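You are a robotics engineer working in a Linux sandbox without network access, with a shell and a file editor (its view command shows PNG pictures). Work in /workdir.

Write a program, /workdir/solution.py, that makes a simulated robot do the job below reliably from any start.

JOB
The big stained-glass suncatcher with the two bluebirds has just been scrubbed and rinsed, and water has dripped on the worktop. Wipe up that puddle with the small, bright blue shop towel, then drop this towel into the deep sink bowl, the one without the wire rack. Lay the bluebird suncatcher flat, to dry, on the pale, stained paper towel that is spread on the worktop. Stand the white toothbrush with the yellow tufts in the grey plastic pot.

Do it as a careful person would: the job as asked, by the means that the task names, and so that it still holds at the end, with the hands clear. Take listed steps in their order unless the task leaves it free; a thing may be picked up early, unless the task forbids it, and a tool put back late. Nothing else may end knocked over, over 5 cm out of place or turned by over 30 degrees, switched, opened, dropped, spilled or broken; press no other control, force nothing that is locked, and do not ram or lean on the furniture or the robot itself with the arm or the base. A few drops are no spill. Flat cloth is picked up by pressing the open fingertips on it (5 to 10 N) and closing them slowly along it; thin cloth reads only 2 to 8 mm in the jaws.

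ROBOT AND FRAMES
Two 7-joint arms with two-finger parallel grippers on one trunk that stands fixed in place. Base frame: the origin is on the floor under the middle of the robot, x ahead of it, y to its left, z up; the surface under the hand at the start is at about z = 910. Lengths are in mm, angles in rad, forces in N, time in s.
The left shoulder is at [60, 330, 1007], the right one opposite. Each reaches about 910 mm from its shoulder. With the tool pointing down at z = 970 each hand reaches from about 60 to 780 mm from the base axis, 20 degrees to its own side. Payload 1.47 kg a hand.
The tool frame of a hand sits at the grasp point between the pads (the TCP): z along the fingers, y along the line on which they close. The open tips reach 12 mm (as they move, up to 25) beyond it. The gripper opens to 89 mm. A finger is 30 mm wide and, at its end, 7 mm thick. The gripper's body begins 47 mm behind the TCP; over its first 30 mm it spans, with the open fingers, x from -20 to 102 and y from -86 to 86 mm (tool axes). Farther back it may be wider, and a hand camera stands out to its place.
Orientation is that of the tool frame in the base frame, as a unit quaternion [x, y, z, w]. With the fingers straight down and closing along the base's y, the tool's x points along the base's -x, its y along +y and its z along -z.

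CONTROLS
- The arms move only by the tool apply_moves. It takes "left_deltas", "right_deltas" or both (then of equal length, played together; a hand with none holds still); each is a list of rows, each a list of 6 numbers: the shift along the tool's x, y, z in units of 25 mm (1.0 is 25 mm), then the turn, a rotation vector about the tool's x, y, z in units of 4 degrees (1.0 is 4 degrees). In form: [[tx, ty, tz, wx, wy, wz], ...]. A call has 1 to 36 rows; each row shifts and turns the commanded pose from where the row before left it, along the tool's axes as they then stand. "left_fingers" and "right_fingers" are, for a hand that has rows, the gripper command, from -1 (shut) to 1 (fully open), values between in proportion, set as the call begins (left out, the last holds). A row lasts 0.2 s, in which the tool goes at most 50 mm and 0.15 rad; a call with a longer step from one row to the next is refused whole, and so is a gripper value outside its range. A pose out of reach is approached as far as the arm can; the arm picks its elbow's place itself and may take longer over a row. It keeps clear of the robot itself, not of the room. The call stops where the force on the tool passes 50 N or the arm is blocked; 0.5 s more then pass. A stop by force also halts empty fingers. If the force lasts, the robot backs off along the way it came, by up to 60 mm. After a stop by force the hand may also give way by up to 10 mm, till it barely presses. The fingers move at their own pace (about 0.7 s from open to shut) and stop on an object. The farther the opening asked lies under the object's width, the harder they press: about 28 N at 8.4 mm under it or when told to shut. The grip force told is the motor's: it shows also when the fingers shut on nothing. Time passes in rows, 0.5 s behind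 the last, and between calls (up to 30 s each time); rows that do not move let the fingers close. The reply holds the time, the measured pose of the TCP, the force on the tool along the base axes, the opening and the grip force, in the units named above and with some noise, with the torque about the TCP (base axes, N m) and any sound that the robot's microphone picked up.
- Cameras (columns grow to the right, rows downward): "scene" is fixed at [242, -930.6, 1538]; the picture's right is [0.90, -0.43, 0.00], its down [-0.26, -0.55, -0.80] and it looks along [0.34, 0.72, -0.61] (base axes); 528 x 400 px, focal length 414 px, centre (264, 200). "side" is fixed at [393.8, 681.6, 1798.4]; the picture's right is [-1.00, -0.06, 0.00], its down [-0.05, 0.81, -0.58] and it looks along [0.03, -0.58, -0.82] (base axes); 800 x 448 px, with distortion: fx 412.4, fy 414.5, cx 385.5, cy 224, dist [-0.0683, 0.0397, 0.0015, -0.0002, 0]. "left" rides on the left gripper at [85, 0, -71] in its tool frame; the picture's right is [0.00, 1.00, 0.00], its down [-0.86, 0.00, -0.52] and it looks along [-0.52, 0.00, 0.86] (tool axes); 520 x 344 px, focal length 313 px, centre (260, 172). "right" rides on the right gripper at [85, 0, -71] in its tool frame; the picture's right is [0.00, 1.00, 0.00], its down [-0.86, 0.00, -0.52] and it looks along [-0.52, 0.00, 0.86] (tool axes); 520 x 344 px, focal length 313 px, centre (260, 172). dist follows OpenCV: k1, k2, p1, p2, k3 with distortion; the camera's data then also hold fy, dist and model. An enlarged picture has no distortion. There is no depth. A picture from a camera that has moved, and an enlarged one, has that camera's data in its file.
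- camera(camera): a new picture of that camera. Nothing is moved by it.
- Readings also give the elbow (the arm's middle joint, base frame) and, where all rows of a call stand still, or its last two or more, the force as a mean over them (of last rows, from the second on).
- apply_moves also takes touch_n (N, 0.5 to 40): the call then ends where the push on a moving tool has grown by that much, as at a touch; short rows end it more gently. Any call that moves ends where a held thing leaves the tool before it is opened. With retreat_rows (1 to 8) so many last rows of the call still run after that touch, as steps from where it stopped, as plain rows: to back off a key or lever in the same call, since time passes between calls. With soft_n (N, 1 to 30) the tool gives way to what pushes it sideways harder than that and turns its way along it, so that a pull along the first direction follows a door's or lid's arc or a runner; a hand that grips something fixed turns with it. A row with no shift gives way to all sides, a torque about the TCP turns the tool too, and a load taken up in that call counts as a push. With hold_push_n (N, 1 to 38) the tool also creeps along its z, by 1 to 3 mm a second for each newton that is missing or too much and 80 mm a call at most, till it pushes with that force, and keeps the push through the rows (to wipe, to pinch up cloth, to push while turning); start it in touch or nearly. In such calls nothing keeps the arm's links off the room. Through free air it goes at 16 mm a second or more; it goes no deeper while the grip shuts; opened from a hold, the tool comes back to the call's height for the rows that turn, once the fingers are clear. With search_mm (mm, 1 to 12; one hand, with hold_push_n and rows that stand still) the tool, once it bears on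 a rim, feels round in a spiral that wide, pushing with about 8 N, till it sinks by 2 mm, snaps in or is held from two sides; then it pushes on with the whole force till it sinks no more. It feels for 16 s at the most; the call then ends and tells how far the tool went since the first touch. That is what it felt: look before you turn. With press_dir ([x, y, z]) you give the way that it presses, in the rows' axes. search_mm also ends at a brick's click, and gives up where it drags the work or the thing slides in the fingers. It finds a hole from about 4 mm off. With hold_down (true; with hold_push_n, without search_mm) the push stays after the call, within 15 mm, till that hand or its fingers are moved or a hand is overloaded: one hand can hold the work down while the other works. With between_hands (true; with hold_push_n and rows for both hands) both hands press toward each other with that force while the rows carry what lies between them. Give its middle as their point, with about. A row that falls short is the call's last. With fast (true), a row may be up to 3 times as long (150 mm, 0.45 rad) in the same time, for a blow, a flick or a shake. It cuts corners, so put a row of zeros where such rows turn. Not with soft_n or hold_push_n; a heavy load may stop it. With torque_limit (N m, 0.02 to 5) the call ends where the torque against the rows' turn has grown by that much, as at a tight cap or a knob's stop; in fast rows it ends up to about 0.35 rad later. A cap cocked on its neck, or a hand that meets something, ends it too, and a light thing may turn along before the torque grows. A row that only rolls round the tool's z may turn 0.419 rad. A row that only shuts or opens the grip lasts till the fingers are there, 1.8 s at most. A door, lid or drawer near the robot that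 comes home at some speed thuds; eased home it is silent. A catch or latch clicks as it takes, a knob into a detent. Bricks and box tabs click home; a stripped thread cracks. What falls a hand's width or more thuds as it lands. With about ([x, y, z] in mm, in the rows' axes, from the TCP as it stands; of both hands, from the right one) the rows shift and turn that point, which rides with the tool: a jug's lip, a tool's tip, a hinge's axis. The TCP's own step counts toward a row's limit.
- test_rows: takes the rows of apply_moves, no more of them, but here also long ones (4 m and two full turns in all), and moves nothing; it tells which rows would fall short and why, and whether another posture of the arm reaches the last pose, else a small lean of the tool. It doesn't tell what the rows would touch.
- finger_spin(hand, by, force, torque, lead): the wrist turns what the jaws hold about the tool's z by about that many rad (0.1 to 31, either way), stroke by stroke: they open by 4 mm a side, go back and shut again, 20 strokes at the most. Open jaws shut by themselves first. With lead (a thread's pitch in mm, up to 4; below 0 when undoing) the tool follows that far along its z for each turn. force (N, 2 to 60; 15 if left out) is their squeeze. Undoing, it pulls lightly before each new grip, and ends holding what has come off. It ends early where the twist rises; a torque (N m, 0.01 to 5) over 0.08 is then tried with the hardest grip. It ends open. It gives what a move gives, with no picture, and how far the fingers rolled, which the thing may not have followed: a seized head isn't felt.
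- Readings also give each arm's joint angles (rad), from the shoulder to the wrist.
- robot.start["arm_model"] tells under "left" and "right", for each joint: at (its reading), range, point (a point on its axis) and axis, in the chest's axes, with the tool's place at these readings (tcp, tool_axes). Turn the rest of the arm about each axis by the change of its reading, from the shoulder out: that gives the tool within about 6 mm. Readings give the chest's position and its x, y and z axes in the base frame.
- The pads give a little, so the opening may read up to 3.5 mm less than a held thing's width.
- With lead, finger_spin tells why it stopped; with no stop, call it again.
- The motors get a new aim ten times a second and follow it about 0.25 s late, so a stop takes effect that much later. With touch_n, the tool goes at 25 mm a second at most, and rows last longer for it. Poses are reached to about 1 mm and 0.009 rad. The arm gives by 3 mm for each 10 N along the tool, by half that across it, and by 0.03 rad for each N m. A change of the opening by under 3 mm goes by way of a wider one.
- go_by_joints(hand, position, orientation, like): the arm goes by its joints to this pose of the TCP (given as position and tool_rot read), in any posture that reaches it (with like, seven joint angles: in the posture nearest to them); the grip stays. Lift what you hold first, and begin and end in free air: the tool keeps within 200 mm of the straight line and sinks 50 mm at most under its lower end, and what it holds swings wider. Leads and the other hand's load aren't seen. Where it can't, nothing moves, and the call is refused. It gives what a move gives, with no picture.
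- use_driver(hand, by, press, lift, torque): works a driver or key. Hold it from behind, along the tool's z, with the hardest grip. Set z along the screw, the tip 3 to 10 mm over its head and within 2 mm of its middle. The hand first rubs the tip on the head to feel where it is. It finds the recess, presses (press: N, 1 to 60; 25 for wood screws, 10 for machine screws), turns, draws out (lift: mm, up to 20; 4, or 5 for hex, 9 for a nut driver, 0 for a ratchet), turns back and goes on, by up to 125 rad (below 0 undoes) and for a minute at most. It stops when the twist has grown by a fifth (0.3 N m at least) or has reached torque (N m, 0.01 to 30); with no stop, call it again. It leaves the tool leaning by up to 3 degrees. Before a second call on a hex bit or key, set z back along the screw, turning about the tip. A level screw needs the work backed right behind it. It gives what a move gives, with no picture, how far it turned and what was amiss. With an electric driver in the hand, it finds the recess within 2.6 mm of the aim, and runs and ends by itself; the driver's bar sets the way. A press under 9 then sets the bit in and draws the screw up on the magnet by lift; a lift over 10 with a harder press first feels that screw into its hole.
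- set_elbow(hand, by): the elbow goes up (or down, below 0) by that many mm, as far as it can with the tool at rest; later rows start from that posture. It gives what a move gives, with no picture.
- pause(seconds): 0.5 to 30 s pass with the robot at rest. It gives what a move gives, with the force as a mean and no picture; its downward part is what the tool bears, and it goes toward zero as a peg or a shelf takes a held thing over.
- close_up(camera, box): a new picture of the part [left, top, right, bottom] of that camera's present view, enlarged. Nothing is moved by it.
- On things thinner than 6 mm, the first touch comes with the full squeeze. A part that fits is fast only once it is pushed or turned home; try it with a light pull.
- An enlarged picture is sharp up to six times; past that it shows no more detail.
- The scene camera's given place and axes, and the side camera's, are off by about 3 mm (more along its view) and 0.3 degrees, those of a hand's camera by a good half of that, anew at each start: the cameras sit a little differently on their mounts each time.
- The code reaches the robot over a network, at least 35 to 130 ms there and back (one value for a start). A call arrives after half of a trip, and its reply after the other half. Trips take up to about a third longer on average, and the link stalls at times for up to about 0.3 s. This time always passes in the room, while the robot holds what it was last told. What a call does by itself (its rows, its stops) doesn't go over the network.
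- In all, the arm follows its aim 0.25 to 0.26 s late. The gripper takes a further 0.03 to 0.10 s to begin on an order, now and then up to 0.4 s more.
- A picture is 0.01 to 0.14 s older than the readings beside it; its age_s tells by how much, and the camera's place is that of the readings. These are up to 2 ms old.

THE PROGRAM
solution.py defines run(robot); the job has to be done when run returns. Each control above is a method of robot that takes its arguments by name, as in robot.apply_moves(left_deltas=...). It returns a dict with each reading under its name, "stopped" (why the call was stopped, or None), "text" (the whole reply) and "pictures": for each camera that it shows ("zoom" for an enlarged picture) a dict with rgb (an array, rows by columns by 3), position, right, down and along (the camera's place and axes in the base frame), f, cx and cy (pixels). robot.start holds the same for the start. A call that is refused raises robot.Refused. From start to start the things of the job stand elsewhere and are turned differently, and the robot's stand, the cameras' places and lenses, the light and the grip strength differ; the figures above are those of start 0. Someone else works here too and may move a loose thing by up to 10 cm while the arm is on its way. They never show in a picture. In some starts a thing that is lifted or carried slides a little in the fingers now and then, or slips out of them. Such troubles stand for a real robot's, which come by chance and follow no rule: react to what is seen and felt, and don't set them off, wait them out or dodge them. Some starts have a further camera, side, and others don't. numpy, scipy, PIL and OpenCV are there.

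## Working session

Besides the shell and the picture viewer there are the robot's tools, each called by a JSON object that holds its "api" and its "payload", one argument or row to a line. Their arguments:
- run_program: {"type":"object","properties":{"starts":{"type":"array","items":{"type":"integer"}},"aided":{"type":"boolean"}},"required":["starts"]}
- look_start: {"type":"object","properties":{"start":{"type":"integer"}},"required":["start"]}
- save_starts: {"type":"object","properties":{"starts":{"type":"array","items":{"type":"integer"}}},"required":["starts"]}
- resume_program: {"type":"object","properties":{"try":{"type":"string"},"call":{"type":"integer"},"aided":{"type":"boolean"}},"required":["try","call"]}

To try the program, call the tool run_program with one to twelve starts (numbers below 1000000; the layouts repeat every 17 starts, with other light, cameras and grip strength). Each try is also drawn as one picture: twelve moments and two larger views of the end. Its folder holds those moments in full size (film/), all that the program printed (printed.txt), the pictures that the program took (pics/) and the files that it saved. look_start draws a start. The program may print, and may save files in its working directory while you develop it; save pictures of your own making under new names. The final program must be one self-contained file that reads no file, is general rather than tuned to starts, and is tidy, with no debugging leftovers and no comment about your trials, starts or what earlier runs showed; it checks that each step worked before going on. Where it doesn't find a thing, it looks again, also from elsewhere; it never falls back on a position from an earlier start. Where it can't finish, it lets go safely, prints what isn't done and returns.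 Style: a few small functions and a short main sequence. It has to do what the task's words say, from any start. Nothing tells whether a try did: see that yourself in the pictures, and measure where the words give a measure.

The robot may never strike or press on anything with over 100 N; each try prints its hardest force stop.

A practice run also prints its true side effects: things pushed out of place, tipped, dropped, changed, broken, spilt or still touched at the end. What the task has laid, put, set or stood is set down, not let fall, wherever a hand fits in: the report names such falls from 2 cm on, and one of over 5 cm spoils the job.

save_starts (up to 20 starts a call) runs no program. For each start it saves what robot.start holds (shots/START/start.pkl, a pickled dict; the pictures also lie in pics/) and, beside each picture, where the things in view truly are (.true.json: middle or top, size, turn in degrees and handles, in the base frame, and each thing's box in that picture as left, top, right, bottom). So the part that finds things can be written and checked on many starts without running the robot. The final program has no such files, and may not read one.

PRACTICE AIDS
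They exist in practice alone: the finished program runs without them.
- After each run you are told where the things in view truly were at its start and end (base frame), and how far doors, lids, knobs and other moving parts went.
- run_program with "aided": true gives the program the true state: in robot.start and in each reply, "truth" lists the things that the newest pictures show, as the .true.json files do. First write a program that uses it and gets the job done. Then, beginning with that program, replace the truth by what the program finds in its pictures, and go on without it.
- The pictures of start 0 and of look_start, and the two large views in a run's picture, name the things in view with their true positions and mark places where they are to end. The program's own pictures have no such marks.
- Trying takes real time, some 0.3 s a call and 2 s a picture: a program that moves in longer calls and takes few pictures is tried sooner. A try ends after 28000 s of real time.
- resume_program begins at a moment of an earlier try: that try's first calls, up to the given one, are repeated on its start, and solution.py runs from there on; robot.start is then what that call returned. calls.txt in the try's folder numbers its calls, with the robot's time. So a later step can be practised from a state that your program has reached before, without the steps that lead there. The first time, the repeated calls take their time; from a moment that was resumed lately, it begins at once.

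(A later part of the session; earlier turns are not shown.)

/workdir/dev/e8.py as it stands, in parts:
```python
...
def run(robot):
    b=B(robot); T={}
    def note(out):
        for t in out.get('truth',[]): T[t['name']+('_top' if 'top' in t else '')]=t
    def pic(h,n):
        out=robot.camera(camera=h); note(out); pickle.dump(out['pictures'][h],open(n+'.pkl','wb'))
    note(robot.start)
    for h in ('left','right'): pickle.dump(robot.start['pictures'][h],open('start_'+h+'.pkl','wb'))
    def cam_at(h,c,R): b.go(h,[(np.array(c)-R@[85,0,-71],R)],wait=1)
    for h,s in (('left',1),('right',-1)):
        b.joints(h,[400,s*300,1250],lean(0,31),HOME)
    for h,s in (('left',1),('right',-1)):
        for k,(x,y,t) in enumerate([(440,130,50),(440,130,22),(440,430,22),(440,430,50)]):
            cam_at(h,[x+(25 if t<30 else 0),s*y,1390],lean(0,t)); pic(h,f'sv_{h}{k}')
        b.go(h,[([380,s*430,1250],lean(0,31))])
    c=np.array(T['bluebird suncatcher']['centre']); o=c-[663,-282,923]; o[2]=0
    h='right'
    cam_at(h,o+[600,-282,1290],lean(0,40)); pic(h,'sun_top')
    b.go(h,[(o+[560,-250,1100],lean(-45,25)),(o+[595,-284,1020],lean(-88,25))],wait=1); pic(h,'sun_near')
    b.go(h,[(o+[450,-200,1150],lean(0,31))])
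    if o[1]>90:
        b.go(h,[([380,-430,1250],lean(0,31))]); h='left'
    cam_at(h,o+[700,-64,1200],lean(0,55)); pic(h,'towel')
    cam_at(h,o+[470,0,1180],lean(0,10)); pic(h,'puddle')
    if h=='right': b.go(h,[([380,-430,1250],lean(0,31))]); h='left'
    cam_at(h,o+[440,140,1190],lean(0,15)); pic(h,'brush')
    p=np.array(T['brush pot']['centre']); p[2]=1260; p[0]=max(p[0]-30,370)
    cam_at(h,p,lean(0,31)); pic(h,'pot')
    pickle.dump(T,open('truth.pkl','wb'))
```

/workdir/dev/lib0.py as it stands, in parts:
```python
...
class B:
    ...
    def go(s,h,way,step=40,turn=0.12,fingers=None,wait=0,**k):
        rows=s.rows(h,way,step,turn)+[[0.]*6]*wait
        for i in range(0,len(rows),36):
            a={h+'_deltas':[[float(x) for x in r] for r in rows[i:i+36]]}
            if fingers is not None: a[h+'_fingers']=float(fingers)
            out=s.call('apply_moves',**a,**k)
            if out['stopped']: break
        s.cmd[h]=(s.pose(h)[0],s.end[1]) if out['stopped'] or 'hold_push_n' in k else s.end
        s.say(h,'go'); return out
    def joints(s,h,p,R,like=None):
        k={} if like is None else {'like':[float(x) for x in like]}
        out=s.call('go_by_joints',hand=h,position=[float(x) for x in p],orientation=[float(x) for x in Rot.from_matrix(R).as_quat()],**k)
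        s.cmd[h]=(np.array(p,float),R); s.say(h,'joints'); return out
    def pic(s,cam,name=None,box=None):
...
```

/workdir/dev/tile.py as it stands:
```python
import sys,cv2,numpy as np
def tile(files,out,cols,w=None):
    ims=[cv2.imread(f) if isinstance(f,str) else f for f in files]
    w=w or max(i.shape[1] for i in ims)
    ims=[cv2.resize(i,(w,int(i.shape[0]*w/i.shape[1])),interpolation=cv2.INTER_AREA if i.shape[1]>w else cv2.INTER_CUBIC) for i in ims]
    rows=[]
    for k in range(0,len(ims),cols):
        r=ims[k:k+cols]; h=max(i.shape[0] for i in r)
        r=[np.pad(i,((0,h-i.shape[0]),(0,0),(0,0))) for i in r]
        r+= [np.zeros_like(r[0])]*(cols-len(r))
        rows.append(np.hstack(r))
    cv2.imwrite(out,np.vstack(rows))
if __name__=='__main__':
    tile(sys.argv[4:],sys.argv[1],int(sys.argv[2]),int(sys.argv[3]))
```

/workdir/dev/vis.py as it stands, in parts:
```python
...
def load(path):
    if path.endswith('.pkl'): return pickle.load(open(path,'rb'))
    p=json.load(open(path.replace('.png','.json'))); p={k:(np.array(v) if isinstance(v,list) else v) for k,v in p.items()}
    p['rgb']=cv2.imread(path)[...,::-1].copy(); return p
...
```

{"api": "run_program", "payload": {
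  "starts": [2,7,14,16],
  "aided": true
}}

```text
start 2: the program ran to its end; ended at 46 s after 34 calls; force stops 0; side effects: none; picture: runs/009_start2/film.png
truly, at the start (base frame, mm): shop towel middle [861.0, -64.0, 919.0], its own corners [[791.0, 14.0, 916.0], [796.0, -148.0, 922.0], [934.0, -127.0, 937.0], [931.0, 10.0, 925.0]], 82% lying open; deep sink bowl top [525.0, -410.0, 692.0], turned -90.0 degrees; bluebird suncatcher middle [663.0, -282.0, 923.0], turned -88.0 degrees; stained paper towel middle [635.0, 45.0, 911.0], its own corners [[493.0, 155.0, 910.0], [499.0, -72.0, 911.0], [777.0, -65.0, 912.0], [771.0, 162.0, 911.0]], 100% lying open; yellow tufted toothbrush middle [346.0, 140.0, 916.0], turned -91.0 degrees; brush pot top [427.0, 193.0, 914.0], turned -179.0 degrees; brush pot middle [427.0, 193.0, 960.0], turned -179.0 degrees; towel unit drawer middle [464.0, 30.0, 788.0], slid to 0.0 (shut 0.0, open 475.0)
truly, at the end (base frame, mm): shop towel middle [861.0, -64.0, 919.0], its own corners [[791.0, 14.0, 916.0], [796.0, -148.0, 922.0], [934.0, -127.0, 937.0], [931.0, 10.0, 925.0]], 82% lying open; deep sink bowl top [525.0, -410.0, 692.0], turned -90.0 degrees; bluebird suncatcher middle [663.0, -282.0, 923.0], turned -88.0 degrees; stained paper towel middle [635.0, 45.0, 911.0], its own corners [[493.0, 155.0, 910.0], [499.0, -72.0, 911.0], [777.0, -65.0, 912.0], [771.0, 162.0, 911.0]], 100% lying open; yellow tufted toothbrush middle [346.0, 140.0, 916.0], turned -91.0 degrees; brush pot top [427.0, 193.0, 914.0], turned -179.0 degrees; brush pot middle [427.0, 193.0, 960.0], turned -179.0 degrees; mixer tap spout middle [702.0, -475.0, 1188.0], turned to 0.0 degrees (shut 0.0, open 60.0); towel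 unit drawer middle [464.0, 30.0, 788.0], slid to 0.0 (shut 0.0, open 475.0); heart suncatcher middle [543.0, 470.0, 912.0], turned -82.0 degrees; supply unit drawer middle [464.0, 430.0, 788.0], slid to 0.0 (shut 0.0, open 475.0)
truly, parts that move: towel unit drawer slides from 0 (shut) to 475 (open) mm: 0 at the start, 0 to 0 on the way, 0 at the end; mixer tap spout turns from 0 (shut) to 60 (open) degrees: 0 at the start, 0 to 0 on the way, 0 at the end; tap lever turns from 0 (shut) to 40 (open) degrees: 0 at the start, 0 to 0 on the way, 0 at the end; supply unit drawer slides from 0 (shut) to 475 (open) mm: 0 at the start, 0 to 0 on the way, 0 at the end

start 7: the program ran to its end; ended at 47 s after 34 calls; force stops 0; side effects: none; picture: runs/009_start7/film.png
truly, at the start (base frame, mm): shop towel middle [861.0, -14.0, 919.0], its own corners [[791.0, 64.0, 916.0], [796.0, -98.0, 922.0], [934.0, -76.0, 937.0], [931.0, 60.0, 925.0]], 82% lying open; deep sink bowl top [525.0, -360.0, 692.0], turned -90.0 degrees; bluebird suncatcher middle [663.0, -232.0, 923.0], turned -88.0 degrees; stained paper towel middle [635.0, 95.0, 911.0], its own corners [[493.0, 205.0, 910.0], [499.0, -22.0, 911.0], [777.0, -15.0, 912.0], [771.0, 212.0, 911.0]], 100% lying open; yellow tufted toothbrush middle [346.0, 190.0, 916.0], turned -91.0 degrees; brush pot top [253.0, 407.0, 914.0], turned -87.0 degrees; brush pot middle [253.0, 407.0, 960.0], turned -87.0 degrees; towel unit drawer middle [464.0, 80.0, 788.0], slid to 0.0 (shut 0.0, open 475.0); mixer tap spout middle [702.0, -425.0, 1188.0], turned to 0.0 degrees (shut 0.0, open 60.0)
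truly, at the end (base frame, mm): shop towel middle [861.0, -14.0, 919.0], its own corners [[791.0, 64.0, 916.0], [796.0, -98.0, 922.0], [934.0, -76.0, 937.0], [931.0, 60.0, 925.0]], 82% lying open; deep sink bowl top [525.0, -360.0, 692.0], turned -90.0 degrees; bluebird suncatcher middle [663.0, -232.0, 923.0], turned -88.0 degrees; stained paper towel middle [635.0, 95.0, 911.0], its own corners [[493.0, 205.0, 910.0], [499.0, -22.0, 911.0], [777.0, -15.0, 912.0], [771.0, 212.0, 911.0]], 100% lying open; yellow tufted toothbrush middle [346.0, 190.0, 916.0], turned -91.0 degrees; brush pot top [253.0, 407.0, 914.0], turned -87.0 degrees; brush pot middle [253.0, 407.0, 960.0], turned -87.0 degrees; mixer tap spout middle [702.0, -425.0, 1188.0], turned to 0.0 degrees (shut 0.0, open 60.0); heart suncatcher middle [543.0, 520.0, 912.0], turned -82.0 degrees; supply unit drawer middle [464.0, 480.0, 788.0], slid to 0.0 (shut 0.0, open 475.0); leaf suncatcher middle [569.0, 635.0, 912.0], turned -96.0 degrees; star suncatcher middle [697.0, 523.0, 912.0], turned -76.0 degrees
truly, parts that move: towel unit drawer slides from 0 (shut) to 475 (open) mm: 0 at the start, 0 to 0 on the way, 0 at the end; mixer tap spout turns from 0 (shut) to 60 (open) degrees: 0 at the start, 0 to 0 on the way, 0 at the end; tap lever turns from 0 (shut) to 40 (open) degrees: 0 at the start, 0 to 0 on the way, 0 at the end; supply unit drawer slides from 0 (shut) to 475 (open) mm: 0 at the start, 0 to 0 on the way, 0 at the end

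start 14: the program ran to its end; ended at 47 s after 34 calls; force stops 0; side effects: none; picture: runs/009_start14/film.png
truly, at the start (base frame, mm): shop towel middle [911.0, 86.0, 919.0], its own corners [[841.0, 164.0, 916.0], [846.0, 2.0, 922.0], [984.0, 23.0, 937.0], [981.0, 160.0, 925.0]], 82% lying open; deep sink bowl top [575.0, -260.0, 692.0], turned -90.0 degrees; bluebird suncatcher middle [713.0, -132.0, 923.0], turned -88.0 degrees; stained paper towel middle [685.0, 195.0, 911.0], its own corners [[543.0, 305.0, 910.0], [549.0, 78.0, 911.0], [827.0, 85.0, 912.0], [821.0, 312.0, 911.0]], 100% lying open; yellow tufted toothbrush middle [396.0, 290.0, 916.0], turned -91.0 degrees; brush pot top [496.0, 418.0, 914.0], turned 100.0 degrees; brush pot middle [496.0, 418.0, 960.0], turned 100.0 degrees; mixer tap spout middle [752.0, -325.0, 1188.0], turned to 0.0 degrees (shut 0.0, open 60.0)
truly, at the end (base frame, mm): shop towel middle [911.0, 86.0, 919.0], its own corners [[841.0, 164.0, 916.0], [846.0, 2.0, 922.0], [984.0, 23.0, 937.0], [981.0, 160.0, 925.0]], 82% lying open; deep sink bowl top [575.0, -260.0, 692.0], turned -90.0 degrees; bluebird suncatcher middle [713.0, -132.0, 923.0], turned -88.0 degrees; stained paper towel middle [685.0, 195.0, 911.0], its own corners [[543.0, 305.0, 910.0], [549.0, 78.0, 911.0], [827.0, 85.0, 912.0], [821.0, 312.0, 911.0]], 100% lying open; yellow tufted toothbrush middle [396.0, 290.0, 916.0], turned -91.0 degrees; brush pot top [496.0, 418.0, 914.0], turned 100.0 degrees; brush pot middle [496.0, 418.0, 960.0], turned 100.0 degrees; heart suncatcher middle [593.0, 620.0, 912.0], turned -82.0 degrees; mixer tap spout middle [752.0, -325.0, 1188.0], turned to 0.0 degrees (shut 0.0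, open 60.0); bottle cap middle [536.0, -658.0, 939.0], turned -152.0 degrees; star suncatcher middle [747.0, 623.0, 912.0], turned -76.0 degrees; leaf suncatcher middle [619.0, 734.0, 912.0], turned -96.0 degrees
truly, parts that move: mixer tap spout turns from 0 (shut) to 60 (open) degrees: 0 at the start, 0 to 0 on the way, 0 at the end; tap lever turns from 0 (shut) to 40 (open) degrees: 0 at the start, 0 to 0 on the way, 0 at the end

start 16: the program ran to its end; ended at 47 s after 34 calls; force stops 0; side effects: none; picture: runs/009_start16/film.png
truly, at the start (base frame, mm): shop towel middle [911.0, -314.0, 919.0], its own corners [[841.0, -236.0, 916.0], [846.0, -398.0, 922.0], [984.0, -376.0, 937.0], [981.0, -240.0, 925.0]], 82% lying open; deep sink bowl top [575.0, -659.0, 692.0], turned -90.0 degrees; bluebird suncatcher middle [713.0, -532.0, 923.0], turned -88.0 degrees; stained paper towel middle [685.0, -205.0, 911.0], its own corners [[543.0, -95.0, 910.0], [549.0, -322.0, 911.0], [827.0, -315.0, 912.0], [821.0, -88.0, 911.0]], 100% lying open; yellow tufted toothbrush middle [396.0, -110.0, 916.0], turned -91.0 degrees; brush pot top [461.0, 125.0, 914.0], turned 64.0 degrees; brush pot middle [461.0, 125.0, 960.0], turned 64.0 degrees
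truly, at the end (base frame, mm): shop towel middle [911.0, -314.0, 919.0], its own corners [[841.0, -236.0, 916.0], [846.0, -398.0, 922.0], [984.0, -376.0, 937.0], [981.0, -240.0, 925.0]], 82% lying open; deep sink bowl top [575.0, -659.0, 692.0], turned -90.0 degrees; bluebird suncatcher middle [713.0, -532.0, 923.0], turned -88.0 degrees; stained paper towel middle [685.0, -205.0, 911.0], its own corners [[543.0, -95.0, 910.0], [549.0, -322.0, 911.0], [827.0, -315.0, 912.0], [821.0, -88.0, 911.0]], 100% lying open; yellow tufted toothbrush middle [396.0, -110.0, 916.0], turned -91.0 degrees; brush pot top [461.0, 125.0, 914.0], turned 64.0 degrees; brush pot middle [461.0, 125.0, 960.0], turned 64.0 degrees; heart suncatcher middle [593.0, 220.0, 912.0], turned -82.0 degrees; leaf suncatcher middle [619.0, 335.0, 912.0], turned -96.0 degrees; supply unit drawer middle [514.0, 180.0, 788.0], slid to 0.0 (shut 0.0, open 475.0); star suncatcher middle [747.0, 223.0, 912.0], turned -76.0 degrees
truly, parts that move: mixer tap spout turns from 0 (shut) to 60 (open) degrees: 0 at the start, 0 to 0 on the way, 0 at the end; tap lever turns from 0 (shut) to 40 (open) degrees: 0 at the start, 0 to 0 on the way, 0 at the end; towel unit drawer slides from 0 (shut) to 475 (open) mm: 0 at the start, 0 to 0 on the way, 0 at the end; supply unit drawer slides from 0 (shut) to 475 (open) mm: 0 at the start, 0 to 0 on the way, 0 at the end
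```

```bash
cd /workdir; cat runs/009_start*/printed.txt; cat > dev/show.py <<'E'
import sys; sys.path.insert(0,'dev')
from vis import *
from tile import tile
d=sys.argv[1]
tile([load(f'{d}/{n}.pkl')['rgb'][...,::-1].copy() for n in sys.argv[4:]],'view/a.png',int(sys.argv[2]),int(sys.argv[3]))
E
python3 dev/show.py runs/009_start7 4 390 sv_left3 sv_left0 sv_right0 sv_right3 sv_left2 sv_left1 sv_right1 sv_right2 sun_top sun_near towel puddle brush pot
```

```text
(no output)
```

View /workdir/view/a.png

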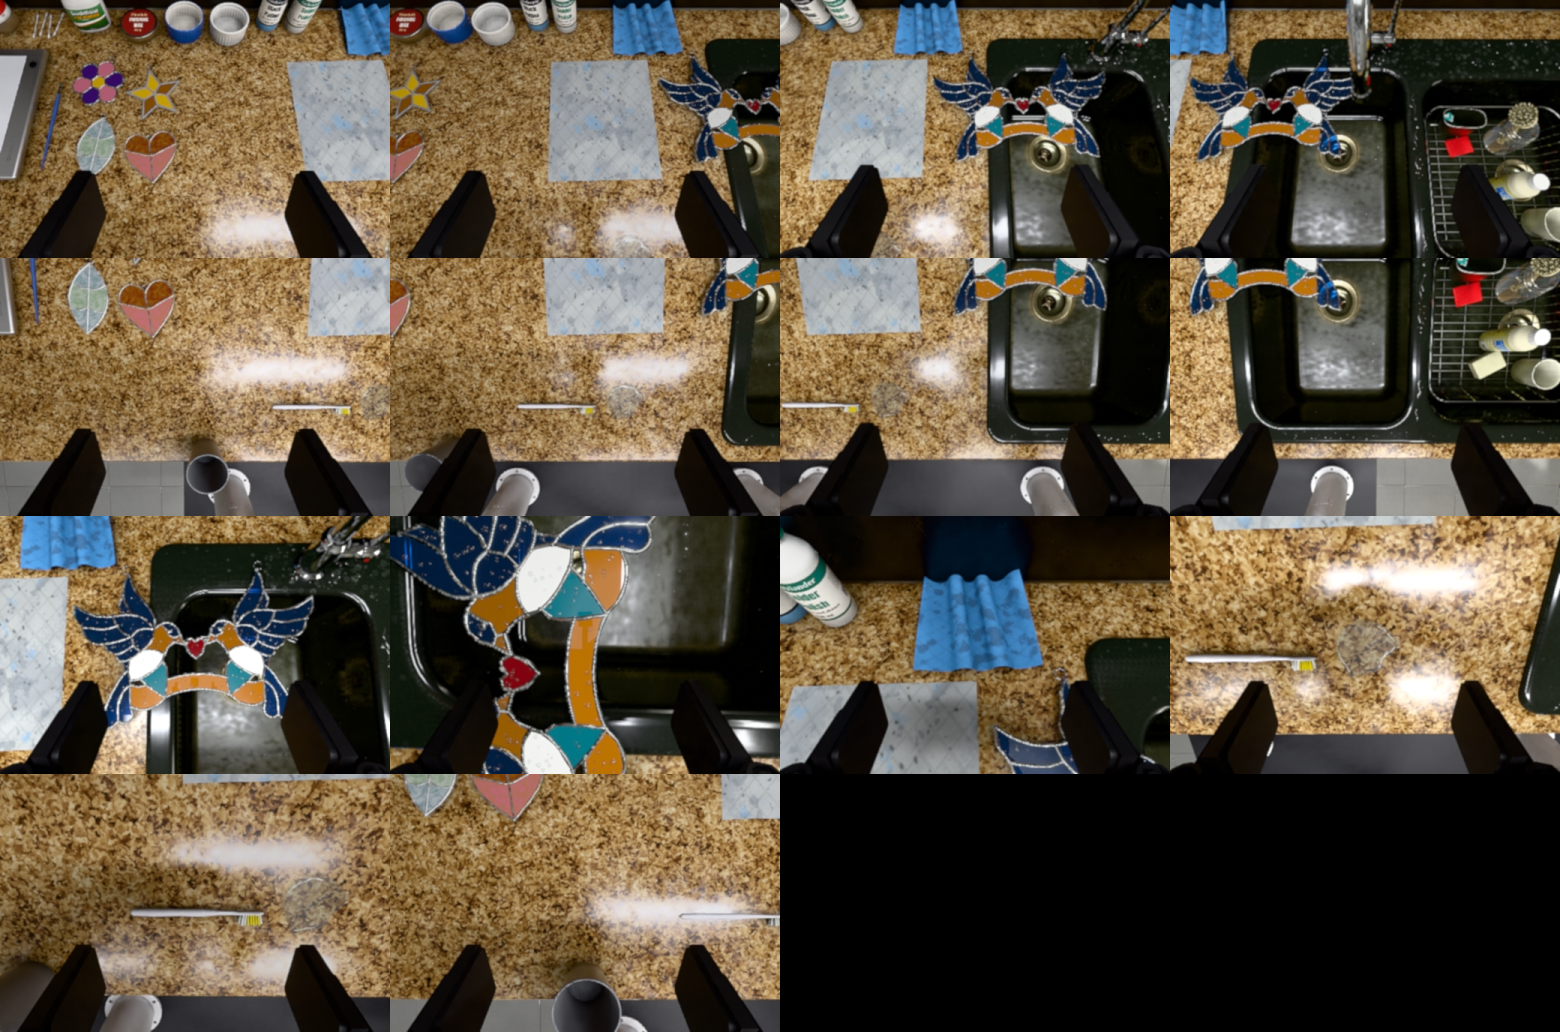

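```bash
cd /workdir; python3 - <<'E'
import sys; sys.path.insert(0,'dev')
from vis import *
def ray(p,u,v):
    d=p['along']+p['right']*(u-p['cx'])/p['f']+p['down']*(v-p['cy'])/p['f']; return d/np.linalg.norm(d)
def tri(obs):
    A=0;b=0
    for s,off,u,v in obs:
        p=load(f'shots/{s}/pics/000_scene.png'); d=ray(p,u,v); o=p['position']-[*off,0]; M=np.eye(3)-np.outer(d,d); A=A+M; b=b+M@o
    return np.linalg.solve(A,b)
print('cabinet corner',tri([(9,(0,-50),420,55),(16,(50,-250),409,54)]))
for s,off,u,v in [(9,(0,-50),420,55),(16,(50,-250),409,54)]:
    p=load(f'shots/{s}/pics/000_scene.png'); d=ray(p,u,v); o=p['position']-[*off,0]
    print([ (o+d*(x-o[0])/d[0]).round() for x in (600,640,700)])
print('tap top',tri([(0,(0,0),392,97),(4,(0,0),955-528,507-400),(12,(0,0),455,563-400)]))
print('spout tip',tri([(0,(0,0),328,203),(4,(0,0),880-528,614-400),(12,(0,0),378,665-400),(13,(0,-50),880-528,600-400)]))
E
sed -i 's/enumerate(\[(440,130,50),(440,130,22),(440,430,22),(440,430,50)\])/enumerate([(490,130,52),(380,130,29),(380,430,29),(490,430,52)])/; s/x+(25 if t<30 else 0)/x/; s/p\[0\]=max(p\[0\]-30,370)/p[0]=max(p[0]-30,340)/' dev/e8.py
cat dev/lib0.py dev/e8.py | sed "s/s.say(h,'go'); return out/(out['stopped'] or np.linalg.norm(s.pose(h)[0]-s.end[0])>8) and s.say(h,'go'); return out/; s/s.say(h,'joints'); //" > solution.py
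```

```text
cabinet corner [ 584.94364291 -772.73691237 1634.68601315]
[array([ 600., -734., 1617.]), array([ 640., -630., 1576.]), array([ 700., -475., 1514.])]
[array([ 600., -732., 1621.]), array([ 640., -626., 1579.]), array([ 700., -465., 1516.])]
tap top [ 678.47507596 -474.85913655 1280.33518338]
spout tip [ 573.85285446 -485.25251628 1115.54198478]
```

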